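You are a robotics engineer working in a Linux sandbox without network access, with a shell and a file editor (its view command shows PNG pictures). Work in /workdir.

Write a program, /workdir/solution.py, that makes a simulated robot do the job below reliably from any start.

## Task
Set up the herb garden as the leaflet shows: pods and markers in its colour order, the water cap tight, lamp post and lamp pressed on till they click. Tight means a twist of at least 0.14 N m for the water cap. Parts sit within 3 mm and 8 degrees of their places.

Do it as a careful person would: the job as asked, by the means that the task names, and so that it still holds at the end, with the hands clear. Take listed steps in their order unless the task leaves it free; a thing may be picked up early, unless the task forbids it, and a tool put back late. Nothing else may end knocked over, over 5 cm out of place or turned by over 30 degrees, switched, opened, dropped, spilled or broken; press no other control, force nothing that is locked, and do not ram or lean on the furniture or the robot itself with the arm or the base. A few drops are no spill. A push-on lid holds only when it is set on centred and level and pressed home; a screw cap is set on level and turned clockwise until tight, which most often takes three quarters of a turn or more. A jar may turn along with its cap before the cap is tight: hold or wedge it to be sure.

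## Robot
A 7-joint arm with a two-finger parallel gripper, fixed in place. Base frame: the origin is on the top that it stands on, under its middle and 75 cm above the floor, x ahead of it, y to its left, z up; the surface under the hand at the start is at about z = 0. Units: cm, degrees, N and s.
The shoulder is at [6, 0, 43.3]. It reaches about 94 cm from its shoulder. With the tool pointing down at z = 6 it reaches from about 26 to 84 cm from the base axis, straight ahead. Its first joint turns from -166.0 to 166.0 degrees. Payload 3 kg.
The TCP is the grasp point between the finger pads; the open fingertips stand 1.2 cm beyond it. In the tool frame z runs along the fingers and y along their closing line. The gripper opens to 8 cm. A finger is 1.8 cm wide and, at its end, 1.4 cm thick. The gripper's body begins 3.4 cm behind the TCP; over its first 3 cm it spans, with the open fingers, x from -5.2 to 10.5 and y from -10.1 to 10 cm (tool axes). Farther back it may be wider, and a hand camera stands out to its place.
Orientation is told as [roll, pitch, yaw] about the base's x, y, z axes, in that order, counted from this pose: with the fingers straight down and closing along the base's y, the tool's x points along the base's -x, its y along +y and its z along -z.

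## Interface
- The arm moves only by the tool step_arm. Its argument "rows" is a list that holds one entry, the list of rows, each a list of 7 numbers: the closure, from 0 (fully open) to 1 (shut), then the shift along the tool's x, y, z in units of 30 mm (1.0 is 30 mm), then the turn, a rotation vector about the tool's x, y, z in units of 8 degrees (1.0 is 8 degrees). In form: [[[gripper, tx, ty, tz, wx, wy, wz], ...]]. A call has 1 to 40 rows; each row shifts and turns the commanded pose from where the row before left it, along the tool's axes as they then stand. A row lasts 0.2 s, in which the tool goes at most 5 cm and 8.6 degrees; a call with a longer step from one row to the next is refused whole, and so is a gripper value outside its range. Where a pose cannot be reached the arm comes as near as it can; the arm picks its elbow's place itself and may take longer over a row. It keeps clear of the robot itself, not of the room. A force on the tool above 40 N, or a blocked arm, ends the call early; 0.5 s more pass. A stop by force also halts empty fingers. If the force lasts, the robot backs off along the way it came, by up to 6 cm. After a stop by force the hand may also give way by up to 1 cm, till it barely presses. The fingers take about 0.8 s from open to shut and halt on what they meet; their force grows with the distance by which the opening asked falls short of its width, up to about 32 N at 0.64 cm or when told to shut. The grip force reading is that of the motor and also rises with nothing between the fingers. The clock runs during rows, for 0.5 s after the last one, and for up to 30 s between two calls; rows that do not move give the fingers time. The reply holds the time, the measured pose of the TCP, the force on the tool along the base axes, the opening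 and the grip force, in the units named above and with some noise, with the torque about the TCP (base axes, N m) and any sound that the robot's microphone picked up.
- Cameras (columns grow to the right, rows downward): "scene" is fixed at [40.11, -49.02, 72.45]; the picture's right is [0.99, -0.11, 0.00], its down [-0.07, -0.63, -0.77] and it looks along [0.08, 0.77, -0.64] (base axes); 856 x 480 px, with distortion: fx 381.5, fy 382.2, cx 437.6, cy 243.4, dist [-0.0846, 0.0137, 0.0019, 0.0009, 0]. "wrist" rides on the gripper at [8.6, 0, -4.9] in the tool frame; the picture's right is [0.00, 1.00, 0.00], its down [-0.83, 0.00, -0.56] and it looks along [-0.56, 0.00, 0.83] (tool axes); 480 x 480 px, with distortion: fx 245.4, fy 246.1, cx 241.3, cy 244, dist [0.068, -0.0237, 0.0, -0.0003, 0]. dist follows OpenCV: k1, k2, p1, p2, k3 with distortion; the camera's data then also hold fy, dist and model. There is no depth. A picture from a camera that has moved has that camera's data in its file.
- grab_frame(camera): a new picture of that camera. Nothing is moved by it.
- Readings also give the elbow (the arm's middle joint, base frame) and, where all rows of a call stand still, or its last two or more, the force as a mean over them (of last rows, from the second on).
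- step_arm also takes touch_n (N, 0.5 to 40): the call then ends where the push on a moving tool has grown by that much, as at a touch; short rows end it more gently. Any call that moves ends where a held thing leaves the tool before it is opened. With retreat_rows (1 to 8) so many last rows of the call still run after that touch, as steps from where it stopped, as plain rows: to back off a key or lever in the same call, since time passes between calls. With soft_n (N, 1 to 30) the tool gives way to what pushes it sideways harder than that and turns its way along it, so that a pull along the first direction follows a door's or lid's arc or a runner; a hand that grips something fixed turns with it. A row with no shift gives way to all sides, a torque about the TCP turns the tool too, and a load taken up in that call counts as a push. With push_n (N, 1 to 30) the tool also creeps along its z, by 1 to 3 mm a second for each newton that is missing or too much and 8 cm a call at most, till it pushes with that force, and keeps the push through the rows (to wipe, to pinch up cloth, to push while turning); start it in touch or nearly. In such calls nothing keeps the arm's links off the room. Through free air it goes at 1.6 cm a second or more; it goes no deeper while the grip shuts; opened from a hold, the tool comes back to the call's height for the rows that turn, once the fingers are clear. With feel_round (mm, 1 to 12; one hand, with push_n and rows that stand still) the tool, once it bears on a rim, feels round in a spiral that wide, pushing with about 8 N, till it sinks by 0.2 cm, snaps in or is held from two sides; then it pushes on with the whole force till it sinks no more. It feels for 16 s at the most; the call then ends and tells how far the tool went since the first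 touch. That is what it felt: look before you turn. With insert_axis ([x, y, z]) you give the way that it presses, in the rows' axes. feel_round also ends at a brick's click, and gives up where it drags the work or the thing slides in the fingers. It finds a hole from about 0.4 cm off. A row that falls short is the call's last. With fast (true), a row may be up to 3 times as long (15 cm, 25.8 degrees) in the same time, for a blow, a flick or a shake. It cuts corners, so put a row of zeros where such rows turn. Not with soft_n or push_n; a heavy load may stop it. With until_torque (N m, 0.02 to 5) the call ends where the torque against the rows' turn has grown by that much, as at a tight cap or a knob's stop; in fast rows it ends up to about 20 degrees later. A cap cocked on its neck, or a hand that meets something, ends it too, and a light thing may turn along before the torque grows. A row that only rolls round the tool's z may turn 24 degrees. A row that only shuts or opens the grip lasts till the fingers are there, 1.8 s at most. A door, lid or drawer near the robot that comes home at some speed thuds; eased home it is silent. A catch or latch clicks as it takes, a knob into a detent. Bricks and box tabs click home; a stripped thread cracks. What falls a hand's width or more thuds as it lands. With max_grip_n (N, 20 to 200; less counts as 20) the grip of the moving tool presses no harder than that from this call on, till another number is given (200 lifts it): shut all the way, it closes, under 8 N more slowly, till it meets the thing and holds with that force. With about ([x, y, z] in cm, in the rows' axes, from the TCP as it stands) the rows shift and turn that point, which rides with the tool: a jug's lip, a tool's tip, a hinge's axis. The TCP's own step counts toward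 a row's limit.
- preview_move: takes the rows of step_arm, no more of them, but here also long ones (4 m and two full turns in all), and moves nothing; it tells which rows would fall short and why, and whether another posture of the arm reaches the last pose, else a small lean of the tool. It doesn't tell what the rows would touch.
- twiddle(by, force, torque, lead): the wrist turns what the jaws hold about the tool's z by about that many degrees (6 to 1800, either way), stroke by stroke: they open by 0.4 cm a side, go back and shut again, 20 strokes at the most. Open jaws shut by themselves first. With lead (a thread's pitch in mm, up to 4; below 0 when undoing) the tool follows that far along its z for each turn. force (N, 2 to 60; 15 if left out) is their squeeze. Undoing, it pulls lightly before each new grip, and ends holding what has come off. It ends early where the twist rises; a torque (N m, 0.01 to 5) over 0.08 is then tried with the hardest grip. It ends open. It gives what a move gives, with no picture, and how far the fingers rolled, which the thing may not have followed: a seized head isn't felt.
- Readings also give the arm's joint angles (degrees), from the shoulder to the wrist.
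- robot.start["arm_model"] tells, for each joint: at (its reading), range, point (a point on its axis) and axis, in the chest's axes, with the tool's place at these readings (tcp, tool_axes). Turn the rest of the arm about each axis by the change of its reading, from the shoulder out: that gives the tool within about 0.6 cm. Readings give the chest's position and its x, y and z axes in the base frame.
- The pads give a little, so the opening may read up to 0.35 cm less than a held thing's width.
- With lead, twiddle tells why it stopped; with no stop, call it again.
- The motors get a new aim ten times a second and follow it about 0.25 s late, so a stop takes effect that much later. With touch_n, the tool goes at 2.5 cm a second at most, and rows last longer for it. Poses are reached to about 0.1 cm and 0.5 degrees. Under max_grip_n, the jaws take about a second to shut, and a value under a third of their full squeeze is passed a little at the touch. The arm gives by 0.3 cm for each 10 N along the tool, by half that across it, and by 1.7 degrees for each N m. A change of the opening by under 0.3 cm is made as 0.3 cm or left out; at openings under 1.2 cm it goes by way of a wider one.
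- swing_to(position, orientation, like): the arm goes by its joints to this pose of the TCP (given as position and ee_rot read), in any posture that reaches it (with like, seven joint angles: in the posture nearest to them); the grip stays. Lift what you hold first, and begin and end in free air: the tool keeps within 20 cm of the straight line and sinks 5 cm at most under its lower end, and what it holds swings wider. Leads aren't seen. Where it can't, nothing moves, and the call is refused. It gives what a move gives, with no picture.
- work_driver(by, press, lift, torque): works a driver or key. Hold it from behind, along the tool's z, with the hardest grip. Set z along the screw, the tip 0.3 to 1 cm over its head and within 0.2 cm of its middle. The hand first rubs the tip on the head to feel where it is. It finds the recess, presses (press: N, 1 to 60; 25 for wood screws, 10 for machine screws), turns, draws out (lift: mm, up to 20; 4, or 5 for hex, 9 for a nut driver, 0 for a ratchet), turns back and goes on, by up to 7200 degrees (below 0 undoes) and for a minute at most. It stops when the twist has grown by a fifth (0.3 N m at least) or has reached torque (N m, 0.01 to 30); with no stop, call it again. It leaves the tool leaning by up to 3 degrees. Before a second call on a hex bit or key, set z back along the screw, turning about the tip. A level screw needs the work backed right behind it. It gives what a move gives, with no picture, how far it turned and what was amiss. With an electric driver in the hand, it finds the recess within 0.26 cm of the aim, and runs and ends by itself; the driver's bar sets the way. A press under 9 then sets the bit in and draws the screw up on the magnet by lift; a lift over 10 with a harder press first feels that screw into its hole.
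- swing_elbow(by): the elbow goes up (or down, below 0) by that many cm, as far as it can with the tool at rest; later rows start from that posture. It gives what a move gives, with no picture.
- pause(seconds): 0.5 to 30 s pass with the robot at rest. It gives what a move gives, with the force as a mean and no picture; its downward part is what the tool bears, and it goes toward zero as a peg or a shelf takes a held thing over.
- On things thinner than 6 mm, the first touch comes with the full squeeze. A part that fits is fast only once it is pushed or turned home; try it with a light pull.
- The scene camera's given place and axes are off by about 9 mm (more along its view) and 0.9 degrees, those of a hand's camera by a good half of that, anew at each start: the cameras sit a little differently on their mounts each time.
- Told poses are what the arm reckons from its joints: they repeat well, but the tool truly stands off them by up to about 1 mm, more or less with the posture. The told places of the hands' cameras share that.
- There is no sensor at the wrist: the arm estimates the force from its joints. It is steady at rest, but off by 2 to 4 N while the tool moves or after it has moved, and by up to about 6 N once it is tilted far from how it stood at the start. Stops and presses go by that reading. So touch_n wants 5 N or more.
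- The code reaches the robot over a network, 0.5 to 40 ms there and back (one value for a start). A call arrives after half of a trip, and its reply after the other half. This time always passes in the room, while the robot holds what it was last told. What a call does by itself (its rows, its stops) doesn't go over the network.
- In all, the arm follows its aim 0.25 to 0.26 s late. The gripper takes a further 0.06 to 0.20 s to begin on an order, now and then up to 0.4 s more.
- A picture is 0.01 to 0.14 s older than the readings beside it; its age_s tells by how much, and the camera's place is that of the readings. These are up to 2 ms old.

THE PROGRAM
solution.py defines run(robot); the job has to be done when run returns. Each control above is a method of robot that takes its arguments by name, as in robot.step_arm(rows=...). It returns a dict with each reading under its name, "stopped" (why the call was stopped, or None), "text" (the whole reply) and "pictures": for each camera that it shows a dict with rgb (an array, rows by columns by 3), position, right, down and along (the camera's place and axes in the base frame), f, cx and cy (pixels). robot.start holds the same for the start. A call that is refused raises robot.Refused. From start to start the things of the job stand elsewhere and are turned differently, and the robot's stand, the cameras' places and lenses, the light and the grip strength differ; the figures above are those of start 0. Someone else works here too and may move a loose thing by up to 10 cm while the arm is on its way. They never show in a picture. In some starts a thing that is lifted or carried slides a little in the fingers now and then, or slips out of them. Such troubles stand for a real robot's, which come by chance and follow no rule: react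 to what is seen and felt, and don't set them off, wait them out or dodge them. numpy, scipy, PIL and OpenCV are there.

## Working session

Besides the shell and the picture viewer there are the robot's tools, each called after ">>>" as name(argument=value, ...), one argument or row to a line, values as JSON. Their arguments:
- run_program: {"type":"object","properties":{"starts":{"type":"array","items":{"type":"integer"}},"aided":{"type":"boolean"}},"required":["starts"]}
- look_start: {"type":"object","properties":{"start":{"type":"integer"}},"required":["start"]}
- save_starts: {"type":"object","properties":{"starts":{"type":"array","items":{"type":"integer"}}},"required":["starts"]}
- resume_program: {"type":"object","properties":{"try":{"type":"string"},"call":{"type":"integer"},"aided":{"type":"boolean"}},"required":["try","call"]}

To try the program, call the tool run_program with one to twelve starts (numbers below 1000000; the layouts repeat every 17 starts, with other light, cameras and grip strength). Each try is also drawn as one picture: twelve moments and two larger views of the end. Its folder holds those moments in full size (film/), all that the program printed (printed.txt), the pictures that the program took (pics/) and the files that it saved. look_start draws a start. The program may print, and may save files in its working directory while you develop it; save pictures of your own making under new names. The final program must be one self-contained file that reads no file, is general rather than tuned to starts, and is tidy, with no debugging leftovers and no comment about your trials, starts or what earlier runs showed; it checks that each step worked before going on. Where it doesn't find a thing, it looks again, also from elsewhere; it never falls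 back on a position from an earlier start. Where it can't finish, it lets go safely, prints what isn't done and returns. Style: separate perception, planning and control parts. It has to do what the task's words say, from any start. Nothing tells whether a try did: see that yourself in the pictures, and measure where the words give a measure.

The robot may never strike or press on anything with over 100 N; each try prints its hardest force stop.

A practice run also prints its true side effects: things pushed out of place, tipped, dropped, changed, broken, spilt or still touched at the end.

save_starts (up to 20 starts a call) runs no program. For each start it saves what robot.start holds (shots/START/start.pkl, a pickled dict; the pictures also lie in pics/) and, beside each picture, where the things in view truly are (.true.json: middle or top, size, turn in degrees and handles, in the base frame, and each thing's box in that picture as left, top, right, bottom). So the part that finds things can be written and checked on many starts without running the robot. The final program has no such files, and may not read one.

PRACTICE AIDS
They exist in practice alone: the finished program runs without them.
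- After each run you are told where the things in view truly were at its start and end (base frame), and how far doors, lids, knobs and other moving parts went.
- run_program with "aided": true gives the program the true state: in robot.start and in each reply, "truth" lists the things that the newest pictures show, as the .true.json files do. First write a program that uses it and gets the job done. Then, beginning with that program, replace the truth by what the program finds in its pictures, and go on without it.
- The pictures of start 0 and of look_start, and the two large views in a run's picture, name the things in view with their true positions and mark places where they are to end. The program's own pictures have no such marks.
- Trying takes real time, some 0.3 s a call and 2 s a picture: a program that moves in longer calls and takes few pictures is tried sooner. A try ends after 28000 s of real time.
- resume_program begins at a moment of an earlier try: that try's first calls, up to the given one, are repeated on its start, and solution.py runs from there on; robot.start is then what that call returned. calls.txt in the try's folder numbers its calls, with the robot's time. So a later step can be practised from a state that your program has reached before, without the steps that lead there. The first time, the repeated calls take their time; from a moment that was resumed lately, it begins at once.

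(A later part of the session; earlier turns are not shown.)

```bash
cd /workdir; ls; wc -l src/*
```

```text
__pycache__
build.sh
data.py
dev_run.py
dev_world.py
ed.py
ex
ex2.py
ex3.py
ex4.py
ex5.py
ex_base.py
fit0.py
kin.py
lg.py
lib.py
lm.py
lo.sh
mont.py
olib.py
pics
pv.py
pv.sh
runs
shots
show.sh
solution.py
src
start0
sv.sh
tmp
    15 src/00_head.py
   213 src/10_geometry.py
   138 src/20_robot_model.py
   263 src/30_kit.py
   541 src/40_perception.py
   622 src/50_planning.py
   356 src/60_control.py
   470 src/70_job.py
  2618 total
```

```bash
cd /workdir; cat src/50_planning.py
```

```text
# ======================================================================================
# Planning
# ======================================================================================

HAND_MARGIN, FINGER_MARGIN, ARM_MARGIN, SWING_MARGIN = 0.3, 0.15, 1.0, 1.3
SWAY = 1.2          # how far from the planned posture the arm may put its wrist
WEDGE = 10.0        # how far the hand rolls to get a finger in between two markers
JOINT_WEIGHT = np.array([1.0, 1.0, 1.0, 1.0, 0.7, 0.7, 0.4])


@dataclass
class Grasp:
    pose: Pose                  # the tool in the part's frame
    width: float
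    opening: float
    merit: float = 0.0
    rough: bool = False         # whether the part may turn as the fingers shut


@dataclass
class Access:
    """A way of the tool from free air down to a pose, and the postures in which the arm can go it."""
    way: list                   # in free air, just clear of the part, at the part
    postures: np.ndarray
    goal: Pose                  # the part's pose when the tool is at the way's end
    tight: np.ndarray = None    # the side of the part, if any, at which a finger has to wedge itself in


@dataclass
class Transfer:
    grasp: Grasp
    pick: Access
    place: Access
    score: float


@functools.lru_cache(None)
def fingers(opening):
    return Cloud(finger_skin(opening))


def contact_points(solid, heading):
    """Where the two pads meet a solid when they close along its y turned by heading; and the width."""
    across, along, _ = abs(about(2, heading).T @ solid.half) if not solid.round else (0, solid.half[0], 0)
    side = np.array([(x, along, z) for x in spaced(-across, across, 0.15) for z in spaced(-solid.half[2], solid.half[2], 0.1)])
    side = side @ about(2, heading).T
    return solid.pose(side), solid.pose(side * [-1, -1, 1]), 2 * along


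def contact_patch(side, p, R):
    """The extent and the area of the contact that lies well inside the pad, for each TCP place p."""
    local = (side - p[:, None]) @ R
    x, z = local[..., 0], local[..., 2]
    on_pad = (abs(x) < 0.78) & (abs(z - PAD_MIDDLE) < PAD_HALF - 0.08)
    extent = [np.where(on_pad, v, -9).max(1) - np.where(on_pad, v, 9).min(1) for v in (x, z)]
    return np.where(on_pad.any(1), np.hypot(*extent), 0), 0.015 * on_pad.sum(1)


def tip_depth(pitch):
    """How far the fingertips reach below the TCP."""
    return abs(about(1, pitch)[2]) @ [0.9, 0, TIP]


@functools.lru_cache(None)
def grasps_of(kind):
    """The ways to hold a kind of part. Round parts may be held from any side; one side is listed."""
    body = Obstacles(kind.solids)
    found = []
    for heading, solid in itertools.product([0] if kind.round else range(0, 360, 90), [kind.solids[k] for k in kind.holds]):
        left, right, width = contact_points(solid, heading)
        top = solid.pose.p[2] + solid.half[2]
        half = solid.half[0 if heading % 180 == 0 else 1]
        reach = max(half + 0.6, 1.04)
        step = 0.21 if reach < 1.1 else 0.3
        sideways = [-0.4, 0, 0.4] if kind.round else list(spaced(-reach, reach, step))
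        heights = top + np.r_[np.arange(0.8, -0.6, -step), np.arange(-0.8, -min(3.0, 2 * solid.half[2]), -0.6)]
        for pitch in kind.pitches:
            flat = [np.sign(pitch) * (tip_depth(90 - abs(pitch)) - half + room) for room in (0.2, 0.28) if half < 0.7 and abs(pitch) > 40]
            p = np.array([(u, 0, h) for u in sideways + flat for h in heights]) @ about(2, heading).T
            R = about(2, heading) @ about(1, pitch) @ DOWN
            span, area = np.minimum(contact_patch(left, p, R), contact_patch(right, p, R))
            off_middle = np.hypot(*(p + PAD_MIDDLE * R[:, 2])[:, :2].T)
            merit = np.minimum(span, 1.3) - 4 * np.exp(-span / 0.35) - 0.5 * off_middle - off_middle ** 2 / 4 - abs(pitch) / 50
            merit -= 0 if solid.round else 4 * np.exp(-area / 0.22) + kind.endwise * (heading % 180 == 0)
            usable = np.flatnonzero(span > 0.25)
            axes = np.broadcast_to(R, (len(usable), 3, 3))
            free = body.clearance(HAND, p[usable], axes, 1.0) > 0.6
            free &= body.clearance(fingers(round(width + 0.4, 1)), p[usable], axes, 0.3) > 0.1
            found += [Grasp(Pose(p[k], R), width, round(width + 2 * kind.spare, 1), merit[k]) for k in usable[free]]
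    for side, rise in itertools.product((90, -90), (0.0, 0.5)) if kind is POD else ():
        end_to_end = Pose((PAD_MIDDLE + rise, 0, kind.height / 2), about(0, side) @ about(1, 90) @ DOWN)
        found.append(Grasp(end_to_end, kind.height, FULL_OPENING, -2 - rise))
    return found


def pinches_of(part):
    """Rough grasps that take a part from above across its middle, however it lies."""
    skin, frame = part.pose(part.kind.cloud.points), sides_of(part.kind, part.pose)[0]
    body, middle = Obstacles(part.solids()), skin.mean(0)
    found = []
    for heading, pitch in itertools.product(range(0, 360, 10), range(-45, 46, 15)):
        level = about(2, heading)
        R = level @ about(1, pitch) @ DOWN
        lowest = skin[:, 2].min() + 0.2 + tip_depth(pitch)
        for aside, height in itertools.product((0, 0.7, -0.7, 1.5, -1.5), {max(middle[2] + rise, lowest) for rise in (0, 0.7, 1.4)}):
            p = np.r_[middle[:2], height] + aside * level[:, 0]
            x, y, z = ((skin - p) @ R).T
            on_pad = (abs(x) < 0.85) & (abs(z - PAD_MIDDLE) < PAD_HALF - 0.05)
            on_core = on_pad & (abs(x) < 0.35)
            passed = (abs((skin - p) @ level[:, 0]) < 1.2 + abs(pitch) / 45) & (skin[:, 2] > height - tip_depth(pitch) - 0.3)
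            if on_core.sum() < 4:
                continue
            centre, width = (y[on_pad].min() + y[on_pad].max()) / 2, np.ptp(y[on_pad])
            slant = np.ptp(y[(abs(x) < 0.9) & (abs(z) < 1.5)]) - np.ptp(y[on_core])
            opening = np.ceil(4 * abs(y[passed] - centre).max() + 1.6) / 2
            if slant < 0.75 and opening <= FULL_OPENING:
                merit = -abs(aside) - 0.5 * (height - middle[2]) - abs(pitch) / 40 - 4 * slant - 0.2 * opening
                found.append(Grasp(Pose(p + centre * R[:, 1], R), width, opening, merit, True))
    free = body.clearance(HAND, *stacked([grasp.pose for grasp in found]), 1.0) > 0.6
    return [replace(grasp, pose=frame.inv() * grasp.pose) for grasp in itertools.compress(found, free)]


def ease_of(obstacles, p, R, opening):
    """A score for how freely the hand stands at each pose; minus infinity where it does not fit."""
    ease = np.full(len(p), -np.inf)
    body = body_room(p, R)
    k = np.flatnonzero(body > 0)
    tips = obstacles.clearance(fingers(opening), p[k], R[k], 1.0, FINGER_MARGIN)
    k, tips = k[tips > FINGER_MARGIN], tips[tips > FINGER_MARGIN]
    hand = obstacles.clearance(HAND, p[k], R[k], 2.5, HAND_MARGIN)
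    ease[k] = np.where(hand > HAND_MARGIN, -6 * np.exp(-hand / 0.7) - 6 * np.exp(-tips / 0.2)
                       - 2 * np.exp(-body[k] / 0.3), -np.inf)
    return ease


def posture_cost(q):
    """Postures near joint limits, with a lying upper arm or a twisted elbow cost more."""
    return (100 * np.exp(-joint_room(q) / 6) + 0.5 * np.maximum(abs(q[:, 2]) - 45, 0) + 10 * np.maximum(q[:, 3] - 160, 0)
            + 1.5 * np.maximum(-q[:, 1] - 25, 0) + 25 * np.exp(-(q[:, 1] / 4) ** 2))


def arm_room(obstacles, q):
    """The clearance of the arm's links from the room and from the hand's camera."""
    centres, radii = arm_balls(q)
    R, elbow, _, tcp = link_frames(q)
    camera = tcp + R[6] @ (CAMERA.p - Z)
    own = (np.linalg.norm(centres - camera[:, None], axis=2) - radii - 2.0).min(1)
    return np.minimum.reduce([(obstacles.distance(centres) - radii).min(1) - SWAY, own, obstacles.distance(elbow) - 8])


def bearable(q):
    return (joint_room(q) > 3) & (q[..., 1] > -60) & (abs(q[..., 2]) < 125)


def swingable(q):
    return bearable(q) & (q[..., 3] < 164.5)


def strain_of(p, R):
    """For each pose and each family of postures, the cost of the easiest one; infinite if there is none."""
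    q, index = solve_postures(p, R, 6.0)
    keep = bearable(q) & (family_of(q) >= 0)
    q, index = q[keep], index[keep]
    strain = np.full((len(p), 3), np.inf)
    np.minimum.at(strain, (index, family_of(q)), posture_cost(q))
    return strain / 50 + [0, 0.4, 0.4]


def sound_postures(obstacles, tool, step=4.0):
    q = postures(tool, step)
    q = q[swingable(q)]
    return q[arm_room(obstacles, q) > ARM_MARGIN] if len(q) else q


def free_postures(obstacles, tool, most_cost):
    """The postures in which the open hand can stand at a pose well clear of all things."""
    at = stacked([tool])
    room = min(body_room(*at)[0], *(obstacles.clearance(cloud, *at, 3.0)[0] for cloud in (HAND, fingers(FULL_OPENING))))
    q = sound_postures(obstacles, tool) if room > SWING_MARGIN else np.zeros((0, 7))
    return q[posture_cost(q) < most_cost]


def viewpoints(place, height):
    """For each of several sides, poses from which the hand's camera looks at a place; the better ones first."""
    bearing = np.degrees(np.arctan2(place[1] - SHOULDER[1], place[0] - SHOULDER[0]))
    for side in (0, 80, -80, 150, 40, -40):
        poses = []
        for rise, pitch in itertools.product((0, 5, 11, 18), (5, 25, 42)):
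            R = tool_pose(place, bearing + side, pitch).R
            sight = R @ about(1, -24) @ Z
            poses.append(Pose(place + sight * (height + rise) / sight[2] - R @ CAMERA.p, R))
        yield poses


def along(way, step, turn_step):
    """The poses along a way, with no longer steps than given."""
    poses = [way[0]]
    for a, b in zip(way, way[1:]):
        shift, angle = a.gap_to(b)
        count = int(np.ceil(max(shift / step, angle / turn_step, 1e-6)))
        poses += [a.toward(b, (k + 1) / count) for k in range(count)]
    return poses


def trails(q, way):
    """The postures (poses by starts) in which the arm follows a way by rows, with the least motion of its joints."""
    found = [q]
    for pose in along(way, 2.0, 8.0)[1:]:
        every = postures(pose, 1.0)
        found.append(every[np.linalg.norm(every - found[-1][:, None], axis=2).argmin(1)] if len(every) else 0 * q)
    return np.array(found)


def smooth(trail):
    return (np.linalg.norm(np.diff(trail, axis=0), axis=-1) < 22).all(0) & (joint_room(trail[1:]) > 2.5).all(0)


def followers(obstacles, way):
    """The postures at a way's first pose from which the arm can follow it with little self-motion."""
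    trail = trails(sound_postures(obstacles, way[0], 3.0), way)
    trail = trail[:, smooth(trail)]
    room = arm_room(obstacles, trail.reshape(-1, 7)).reshape(trail.shape[:2])
    return trail[0, (room > ARM_MARGIN).all(0)]


def wedge_roll(tight):
    return turn(WEDGE * np.cross(tight, Z))


def with_roll(way, tight):
    """A way down to a part, with the roll of the hand that a tight side calls for."""
    return way if tight is None else way[:-1] + [way[-1].moved(0.5 * Z).turned(wedge_roll(tight)), way[-1]]


def leading_edge(tool, opening, marker, tight):
    """The lowest point of the pad (tool frame) that goes into the gap beside a marker."""
    y = np.sign(tool.R[:, 1] @ tight) * opening / 2
    pad = np.array([(x, y, z) for x in spaced(-0.9, 0.9, 0.05) for z in spaced(PAD_MIDDLE - PAD_HALF, TIP, 0.05)])
    local = (marker.pose.inv() * tool)(pad)
    return pad[(local[:, 2] + 99 * (abs(local[:, 0]) > MARKER.solids[1].half[0])).argmin()]


def find_access(obstacles, tool, opening, kind, part_pose, depth, family, tight):
    """A way between a pose at a part and free air, for the open hand and for the hand with the part."""
    held = tool.inv() * part_pose
    drawn = tool.moved(max(depth + 0.6, 2.0) * Z)
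    itself = Obstacles([s.placed(part_pose) for s in kind.solids])
    outward = unit((tool.p - SHOULDER) * [1, 1, 0])
    at = stacked([tool])
    hand_limit = min(0.8 * obstacles.clearance(HAND, *at, 1.0)[0], 0.7)
    finger_limit = min(0.8 * obstacles.clearance(fingers(opening), *at, 1.0)[0], 0.4)
    rise = max(7.6 - (drawn.p - tool.p)[2], 2.0)
    legs = [Z, unit(Z + 0.5 * outward), unit(Z - tool.R[:, 2]), unit(Z + outward), unit(Z + 0.6 * Y), unit(Z - 0.6 * Y)]
    upright = turn_of(turn_onto(tool.R[:, 2], -Z))
    rightings = (0, 0.8) if 10 < np.linalg.norm(upright) < 35 else (0,)
    found = []
    for righting, length, leg in itertools.product(rightings, (rise, rise + 4, rise / 2), legs):
        way = [drawn.moved(length * leg).turned(turn(righting * upright)), drawn, tool]
        if not (family_of(sound_postures(obstacles, way[0])) == family).any():
            continue
        poses = along(with_roll(way, tight), 0.5, 3.0)
        p, R = stacked(poses)
        upper = along(way[:2], 0.5, 3.0)
        carried = stacked([t * held for t in upper])
        if min(itself.clearance(cloud, *stacked(upper), 0.5).min() for cloud in (HAND, fingers(opening))) < 0.2:
            continue
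        hand, tips = obstacles.clearance(HAND, p, R, 2.0), obstacles.clearance(fingers(opening), p, R, 2.0)
        load = obstacles.clearance(kind.cloud, *carried, 2.0)
        body = body_room(p, R)
        if (body.min() > 0 and hand.min() > hand_limit and tips.min() > finger_limit
                and load.min() > np.clip(load[-1] - 0.05, -0.3, 0.25) and min(hand[0], tips[0], load[0], body[0]) > SWING_MARGIN):
            q = followers(obstacles, with_roll(way, tight))
            q = q[family_of(q) == family]
            if len(q):
                found.append((posture_cost(q).min() + 3 * len(found), Access(way, q, part_pose, tight)))
                if found[-1][0] < 45 or len(found) > 4:
                    break
    return min(found, key=lambda f: f[0], default=(0, None))[1]


class Site:
    """The poses of the tool at a part, with a score for each grasp, each family of postures and each side."""

    def __init__(self, obstacles, kind, goals, depth, grasps, banned, tight=None, handicaps=0.0):
        self.obstacles, self.kind, self.depth, self.grasps, self.tight = obstacles, kind, depth, grasps, tight
        self.part_poses, self.banned = [side for goal in goals for side in sides_of(kind, goal)], banned
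        self.scores = np.zeros((len(grasps), 3, len(self.part_poses)))
        self.handicaps = np.repeat(np.broadcast_to(handicaps, len(goals)), len(self.part_poses) // len(goals))
        self.rated = np.zeros(len(grasps), bool)
        self.accesses = {}

    def best(self):
        return self.scores.max(2)

    def rate(self, indices):
        indices = indices[~self.rated[indices]]
        self.rated[indices] = True
        openings = np.array([self.grasps[k].opening for k in indices])
        sp, sR = stacked(self.part_poses)
        for opening in set(openings):
            ks = indices[openings == opening]
            gp, gR = stacked([self.grasps[k].pose for k in ks])
            p, R = np.einsum('sij,gj->gsi', sR, gp) + sp, sR[None] @ gR[:, None]
            p, R = p.reshape(-1, 3), R.reshape(-1, 3, 3)
            ease = ease_of(self.obstacles, p, R, opening)
            if self.tight is not None:
< truncated lines 309-319 >
...e]
            self.accesses[k, family, side] = find_access(self.obstacles, pose * grasp.pose, grasp.opening,
                                                         self.kind, pose, self.depth, family, self.tight)
        if self.accesses[k, family, side] is None:
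            alike = [j for j, g in enumerate(self.grasps) if np.array_equal(g.pose.R, self.grasps[k].pose.R)]
            self.scores[alike, family, side] -= 1.0
            self.scores[k, family, side] = -np.inf
        return self.accesses[k, family, side]

    def best_access(self, families):
        """The best access with the first grasp, in one of the families of postures."""
        self.rate(np.array([0]))
        for _ in range(30):
            scores = np.where(np.isin(np.arange(3), families), self.best()[0], -np.inf)
            access = np.isfinite(scores).any() and self.access(0, scores.argmax())
            if access is not None:
                return access or None
        return None


def awkwardness(p, R, banned):
    """The arm is most at ease with the camera toward its base, and away from poses that it has failed at."""
    inward = unit((SHOULDER - p) * [1, 1, 0])
    near = [(np.linalg.norm(p - t.p, axis=1) < 2) & ((R * t.R).sum((1, 2)) > 2.95) for t in banned]
    return 0.3 * (1 - (R[:, :, 0] * inward).sum(1)) + 3 * np.sum(near, axis=0)


def sides_of(kind, pose):
    if not kind.round:
        return [pose]
    if pose.R[2, 2] > 0.7 or pose.R[2, 2] < -0.7:
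        return [pose * Pose(R=about(2, a)) for a in range(0, 360, 10)]
    level = unit(np.cross(Z, pose.R[:, 2]))
    pose = Pose(pose.p, np.c_[np.cross(level, pose.R[:, 2]), level, pose.R[:, 2]])
    return [pose * Pose(R=about(2, a + b)) for a in (0, 180) for b in (0, -10, 10)]


def plan_transfer(scene, move, banned):
    """The best grasp with which a part can be taken and set down at one of the goals.
    A weak grip counts twice if the part is to go into its seat, and a long part is rather not turned."""
    part = move.part
    kind, obstacles = part.kind, scene.obstacles(without=part)
    neighbours = scene.neighbours(part)
    if len(neighbours) > 1:
        return None
    tight = unit(neighbours[0].middle - part.middle) if neighbours else None
    spread = replace(scene, parts=[replace(p, pose=p.pose.moved(0.9 * tight)) if p in neighbours else p for p in scene.parts])
    grasps = pinches_of(part) if move.rough else grasps_of(kind)
    if neighbours:
        grasps = [replace(g, opening=round(g.width + 0.5, 1)) for g in grasps if abs(g.pose.R[1, 1]) > 0.9]
    merits = np.array([g.merit + min(g.merit, 0) * bool(move.seat) for g in grasps])
    skews = np.array([0, 5, -5] if part.racked else [0])
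    poses = [part.pose * Pose(R=about(2, skew)) for skew in skews]
    turns = [part.pose.gap_to(goal)[1] * kind.long * (not move.seat) for goal in move.goals]
    pick = Site(spread.obstacles(without=part), kind, poses, part.depth, grasps, banned, tight, abs(skews) / 10)
    place = Site(obstacles, kind, move.goals, move.lead, grasps, banned, handicaps=np.array(turns) / 40)
    failures = 0
    while grasps and failures < 60:
        by_family = merits[:, None] + pick.best() + place.best()
        totals = by_family.max(1)
        order = np.argsort(-totals)
        k = order[0]
        if totals[k] <= move.worst:
            break
        unrated = next((site for site in (pick, place) if not site.rated[k]), None)
        if unrated:
            hopeful = order[(totals[order] > move.worst) & (pick.rated[order] == (unrated is place)) & ~unrated.rated[order]]
            unrated.rate(hopeful[:max(4, 300 // len(unrated.part_poses))])
            continue
        family = by_family[k].argmax()
        way_in = pick.access(k, family)
        way_out = way_in and place.access(k, family)
        if way_out:
            return Transfer(grasps[k], way_in, way_out, totals[k])
        failures += 1
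    return None


def stations(scene, part, lying):
    """Where a part can be set down, upright or lying, to be taken anew; and how deep it then stands."""
    if lying:
        return free_spots(scene, part, turn(part.kind.tilts[part.kind.holder == 0])), 0.0
    if not part.kind.holder:
        return free_spots(scene, part, np.eye(3)), 0.0
    neck = scene.trough(NECK)
    if part.kind is not MARKER or any(np.linalg.norm(other.middle - neck) < 3 for other in scene.parts if other is not part):
        return [], 0.0
    return [scene.trough * Pose(NECK - 1.65 * Z, about(2, yaw)) for yaw in range(0, 360, 15)], 1.65


def free_spots(scene, part, tilt):
    """Poses of a part with that tilt on the freest spots of the board."""
    kind = part.kind
    turns = [tilt] if kind.round and abs(tilt[2, 2]) > 0.99 else [about(2, yaw) @ tilt for yaw in range(0, 360, 45)]
    others = Obstacles([s for s in scene.fixed() if s.pose.p[2] + s.half[2] > BOARD_TOP + 0.5]
                       + [s for other in scene.parts if other is not part for s in other.solids()])
    inner = BOARD.half[:2] - 5
    grid = np.stack(np.meshgrid(*[np.arange(-h, h, 1.5) for h in inner], [BOARD.half[2] + 2]), -1).reshape(-1, 3)
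    spots = (scene.trough * BOARD.pose)(grid)
    merit = np.minimum(others.distance(spots), 11) - 0.2 * abs(off_axis(spots) - 42) - 0.02 * np.linalg.norm(spots - part.middle, axis=1)
    goals = []
    for _ in range(2):
        spot = spots[merit.argmax()]
        merit[np.linalg.norm(spots - spot, axis=1) < 7] = -99
        for R in turns:
            skin = kind.cloud.points @ R.T
            pose = Pose(np.r_[spot[:2] - (R @ Z)[:2] * kind.height / 2, BOARD_TOP - skin[:, 2].min()], R)
            ends = (scene.trough * BOARD.pose).inv()(pose.p + skin)
            if others.clearance(kind.cloud, *stacked([pose]), 2.0)[0] > 1.5 and (abs(ends[:, :2]) < BOARD.half[:2] + 3).all():
                goals.append(pose)
    return goals


@dataclass
class Move:
    """What is to be done with a part next: it goes to its seat or, without one, to a station."""
    part: Part
    goals: list
    lead: float
    worst: float                # the lowest score of a transfer that will do
    seat: Seat = None
    rough: bool = False
    transfer: Transfer = None


def seating(part, seats, worst):
    seat = next(s for s in seats if s.colour == part.colour)
    return Move(part, [seat.pose * Pose(R=about(2, yaw)) for yaw in part.facings], seat.lead, worst, seat)


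def parking(scene, part, lying):
    return Move(part, *stations(scene, part, lying), -16, rough=lying and not part.upright)


def fetching(scene, part):
    """A part that lies awkwardly is taken into the open just as it lies."""
    return Move(part, free_spots(scene, part, part.pose.R), 0.0, -25, rough=True)


def moves_toward(scene, parts, seats):
    """The moves that bring one of the parts nearer to its seat, the better ones first."""
    steady = [part for part in parts if not part.tumbled]
    yield from (seating(part, seats, -6.5) for part in steady if part.upright)
    yield from (parking(scene, part, part.pose.R[2, 2] < -0.7) for part in steady if not (part.upright and part.parkings))
    yield from (seating(part, seats, -25) for part in steady if part.upright)
    yield from (seating(part, seats, -10) for part in steady if not part.upright)
    yield from (fetching(scene, part) for part in parts if part.tumbled or not part.upright and not part.parkings)
    yield from (seating(part, seats, -25) for part in steady if not part.upright)


def moves_aside(scene, part):
    yield from (parking(scene, part, lying) for lying in (False, True) if not part.tumbled)
    yield fetching(scene, part)


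def first_feasible(scene, moves, banned):
    for move in moves:
        move.transfer = move.goals and plan_transfer(scene, move, banned)
        print('      option', move.part, 'seat' if move.seat else 'rough' if move.rough else 'station', len(move.goals), move.transfer and round(move.transfer.score, 1)) #dev
        if move.transfer:
            return move
    return None


def blockers_of(scene, part, seats, banned):
    """The loose things that have to go before a part can be moved."""
    def is_free_without(others):
        rest = replace(scene, parts=[other for other in scene.parts if other not in others])
        return first_feasible(rest, moves_toward(rest, [part], seats), banned) is not None

    distances = {other: Obstacles(other.solids()).distance(part.middle) for other in scene.loose()
                 if other is not part and not other.racked}
    blockers = sorted((other for other in distances if distances[other] < 14), key=distances.get)
    if not blockers or not is_free_without(blockers):
        return []
    for other in blockers[::-1]:
        rest = [blocker for blocker in blockers if blocker is not other]
        blockers = rest if rest and is_free_without(rest) else blockers
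    return blockers


def plan_move(scene, seats, banned):
    """The next move toward filling one of the seats."""
    def room(part):
        others = Obstacles([s for other in scene.loose() if other is not part for s in other.solids()])
        return np.sort(others.distances(part.middle)[:, 0])[:3].clip(0, 8).sum()

    parts = sorted(scene.parts_for(seats), key=lambda part: (not part.upright, -room(part)))
    return first_feasible(scene, itertools.chain(
        moves_toward(scene, parts, seats),
        (move for part in parts for other in blockers_of(scene, part, seats, banned) for move in moves_aside(scene, other)),
        (move for part in parts if not part.racked for move in moves_aside(scene, part))), banned)


def gentle_stops(a, b):
    """The ends of the pieces into which a swing is cut so that a load hardly sways in any."""
    share = np.linspace(0, 1, 9)[:, None]
    for count in range(1, 6):
        stops = np.linspace(a, b, count + 1)
        ups = [link_frames(s + share * (t - s))[0][6][:, 2] for s, t in zip(stops, stops[1:])]
        if all((up * unit(up[0] + share * (up[-1] - up[0]))).sum(1).min() > np.cos(np.radians(6.5)) for up in ups):
            break
    return list(stops[1:])


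class Router:
    """Finds swings of the arm that keep the hand, its load and the links off all things."""

    def __init__(self, obstacles, opening, load=None):
        self.obstacles = obstacles
        self.clouds = [HAND, fingers(opening)] + ([load] if load else [])
        self.loaded = load is not None
        self.random = np.random.default_rng(0)
        self.refused = []

    def room(self, q):
        R, _, _, p = link_frames(q)
        room = np.minimum(arm_room(self.obstacles, q), body_room(p, R[6]) + SWING_MARGIN)
        for cloud in self.clouds:
            if room.min() > 0:
                room = np.minimum(room, self.obstacles.clearance(cloud, p, R[6], 3.5))
        return room

    def is_free(self, a, b):
        """Whether the swing from a to b is short and keeps more clearance the farther it is from its ends."""
        travel = abs(b - a) @ [0.9, 0.9, 0.7, 0.7, 0.4, 0.4, 0.25]
        share = np.linspace(0, 1, int(travel / 2.0) + 3)
        q = a + share[:, None] * (b - a)
        p = link_frames(q)[3]
        if (np.linalg.norm(p - p[0] - share[:, None] * (p[-1] - p[0]), axis=1).max() > 14
                or p[:, 2].min() < min(p[0, 2], p[-1, 2]) - 3):
            return False
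        if len(q) > 12 and self.room(q[3:-3:6]).min() < 0.3:
            return False
        room = self.room(q)
        needed = np.minimum.reduce([np.full(len(q), SWING_MARGIN), room[0] - 0.2 + 0.1 * share * travel,
                                    room[-1] - 0.2 + 0.1 * (1 - share) * travel])
        return bool((room >= needed).all() and room.min() > 0)

    def straight_way(self, q, target):
        """A way for rows that rises as little as it needs to and then leads straight over the target, or None."""
        start = tool_at(q)
        for rise in (0, 3, 6, 9):
            way = [start, start.moved(rise * Z), target.moved(max(start.p[2] + rise - target.p[2], 0) * Z), target]
            trail = trails(q[None], way)[:, 0]
            if smooth(trail) and self.room(trail).min() > min(self.room(trail[[0, -1]]).min() - 0.2, 1.0) > 0:
                return way[1:]
        return None

    def via(self, a, b):
        """A random posture in free air, more or less between two others."""
        share = self.random.uniform(-0.1, 1.1)
        middle = a + np.clip(share, 0, 1) * (b - a)
        tool = tool_at(middle)
        if self.random.random() < 0.3:
            q = middle + self.random.normal(0, 15, 7)
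        else:
            shift = self.random.normal(0, 3, 3) + self.random.uniform(0, 14) * Z
            shift += self.random.uniform(0, 1) * max(34 - off_axis(tool.p), 0) * unit((tool.p - SHOULDER) * [1, 1, 0])
            upright = turn(self.random.uniform(0, 0.8) * turn_of(turn_onto(tool.R[:, 2], -Z)))
            options = postures(tool.moved(shift).turned(upright), 6.0)
            options = options[swingable(options)]
            if not len(options):
                return None
            q = options[(abs(options - middle) @ JOINT_WEIGHT + posture_cost(options)).argmin()]
        sound = swingable(q) and q[3] < 161 and all(abs(q - other).max() >= 8 for other in self.refused)
        if self.loaded and family_of(a) == family_of(b) != family_of(q):
            return None
        return q if sound and self.room(q[None])[0] > 2 * SWING_MARGIN else None

    def route(self, start, goals):
        """Postures that lead from the start to one of the goals, or None."""
        for q in self.refused:
            goals = goals[abs(goals - q).max(1) >= 8]
        if not len(goals):
            return None
        goals = goals[np.argsort(abs(goals - start) @ JOINT_WEIGHT * 0.3 + posture_cost(goals))]
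        distinct = [goals[0]]
        for q in goals:
            if len(distinct) < 3 and abs(q - np.array(distinct)).max(1).min() > 35:
                distinct.append(q)
        for goal in distinct:
            if self.is_free(start, goal):
                return self.stops([start, goal])
            trees = [[start]], [[goal]]
            for _ in range(70):
                q = self.via(start, goal)
                if q is None:
                    continue
                links = []
                for tree in trees:
                    near = sorted(tree, key=lambda path: abs(path[-1] - q) @ JOINT_WEIGHT + 40 * len(path))[:2]
                    links.append(next((path for path in near if self.is_free(path[-1], q)), None))
                    if links[-1]:
                        tree.append(links[-1] + [q])
                if all(links):
                    return self.stops(links[0] + [q] + links[1][::-1])
        return None

    def stops(self, path):
        for k in range(len(path) - 2, 0, -1):
            if len(path) > 3 and self.is_free(path[k - 1], path[k + 1]):
                path = path[:k] + path[k + 1:]
        return [q for a, b in zip(path, path[1:]) for q in (gentle_stops(a, b) if self.loaded else [b])]
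```

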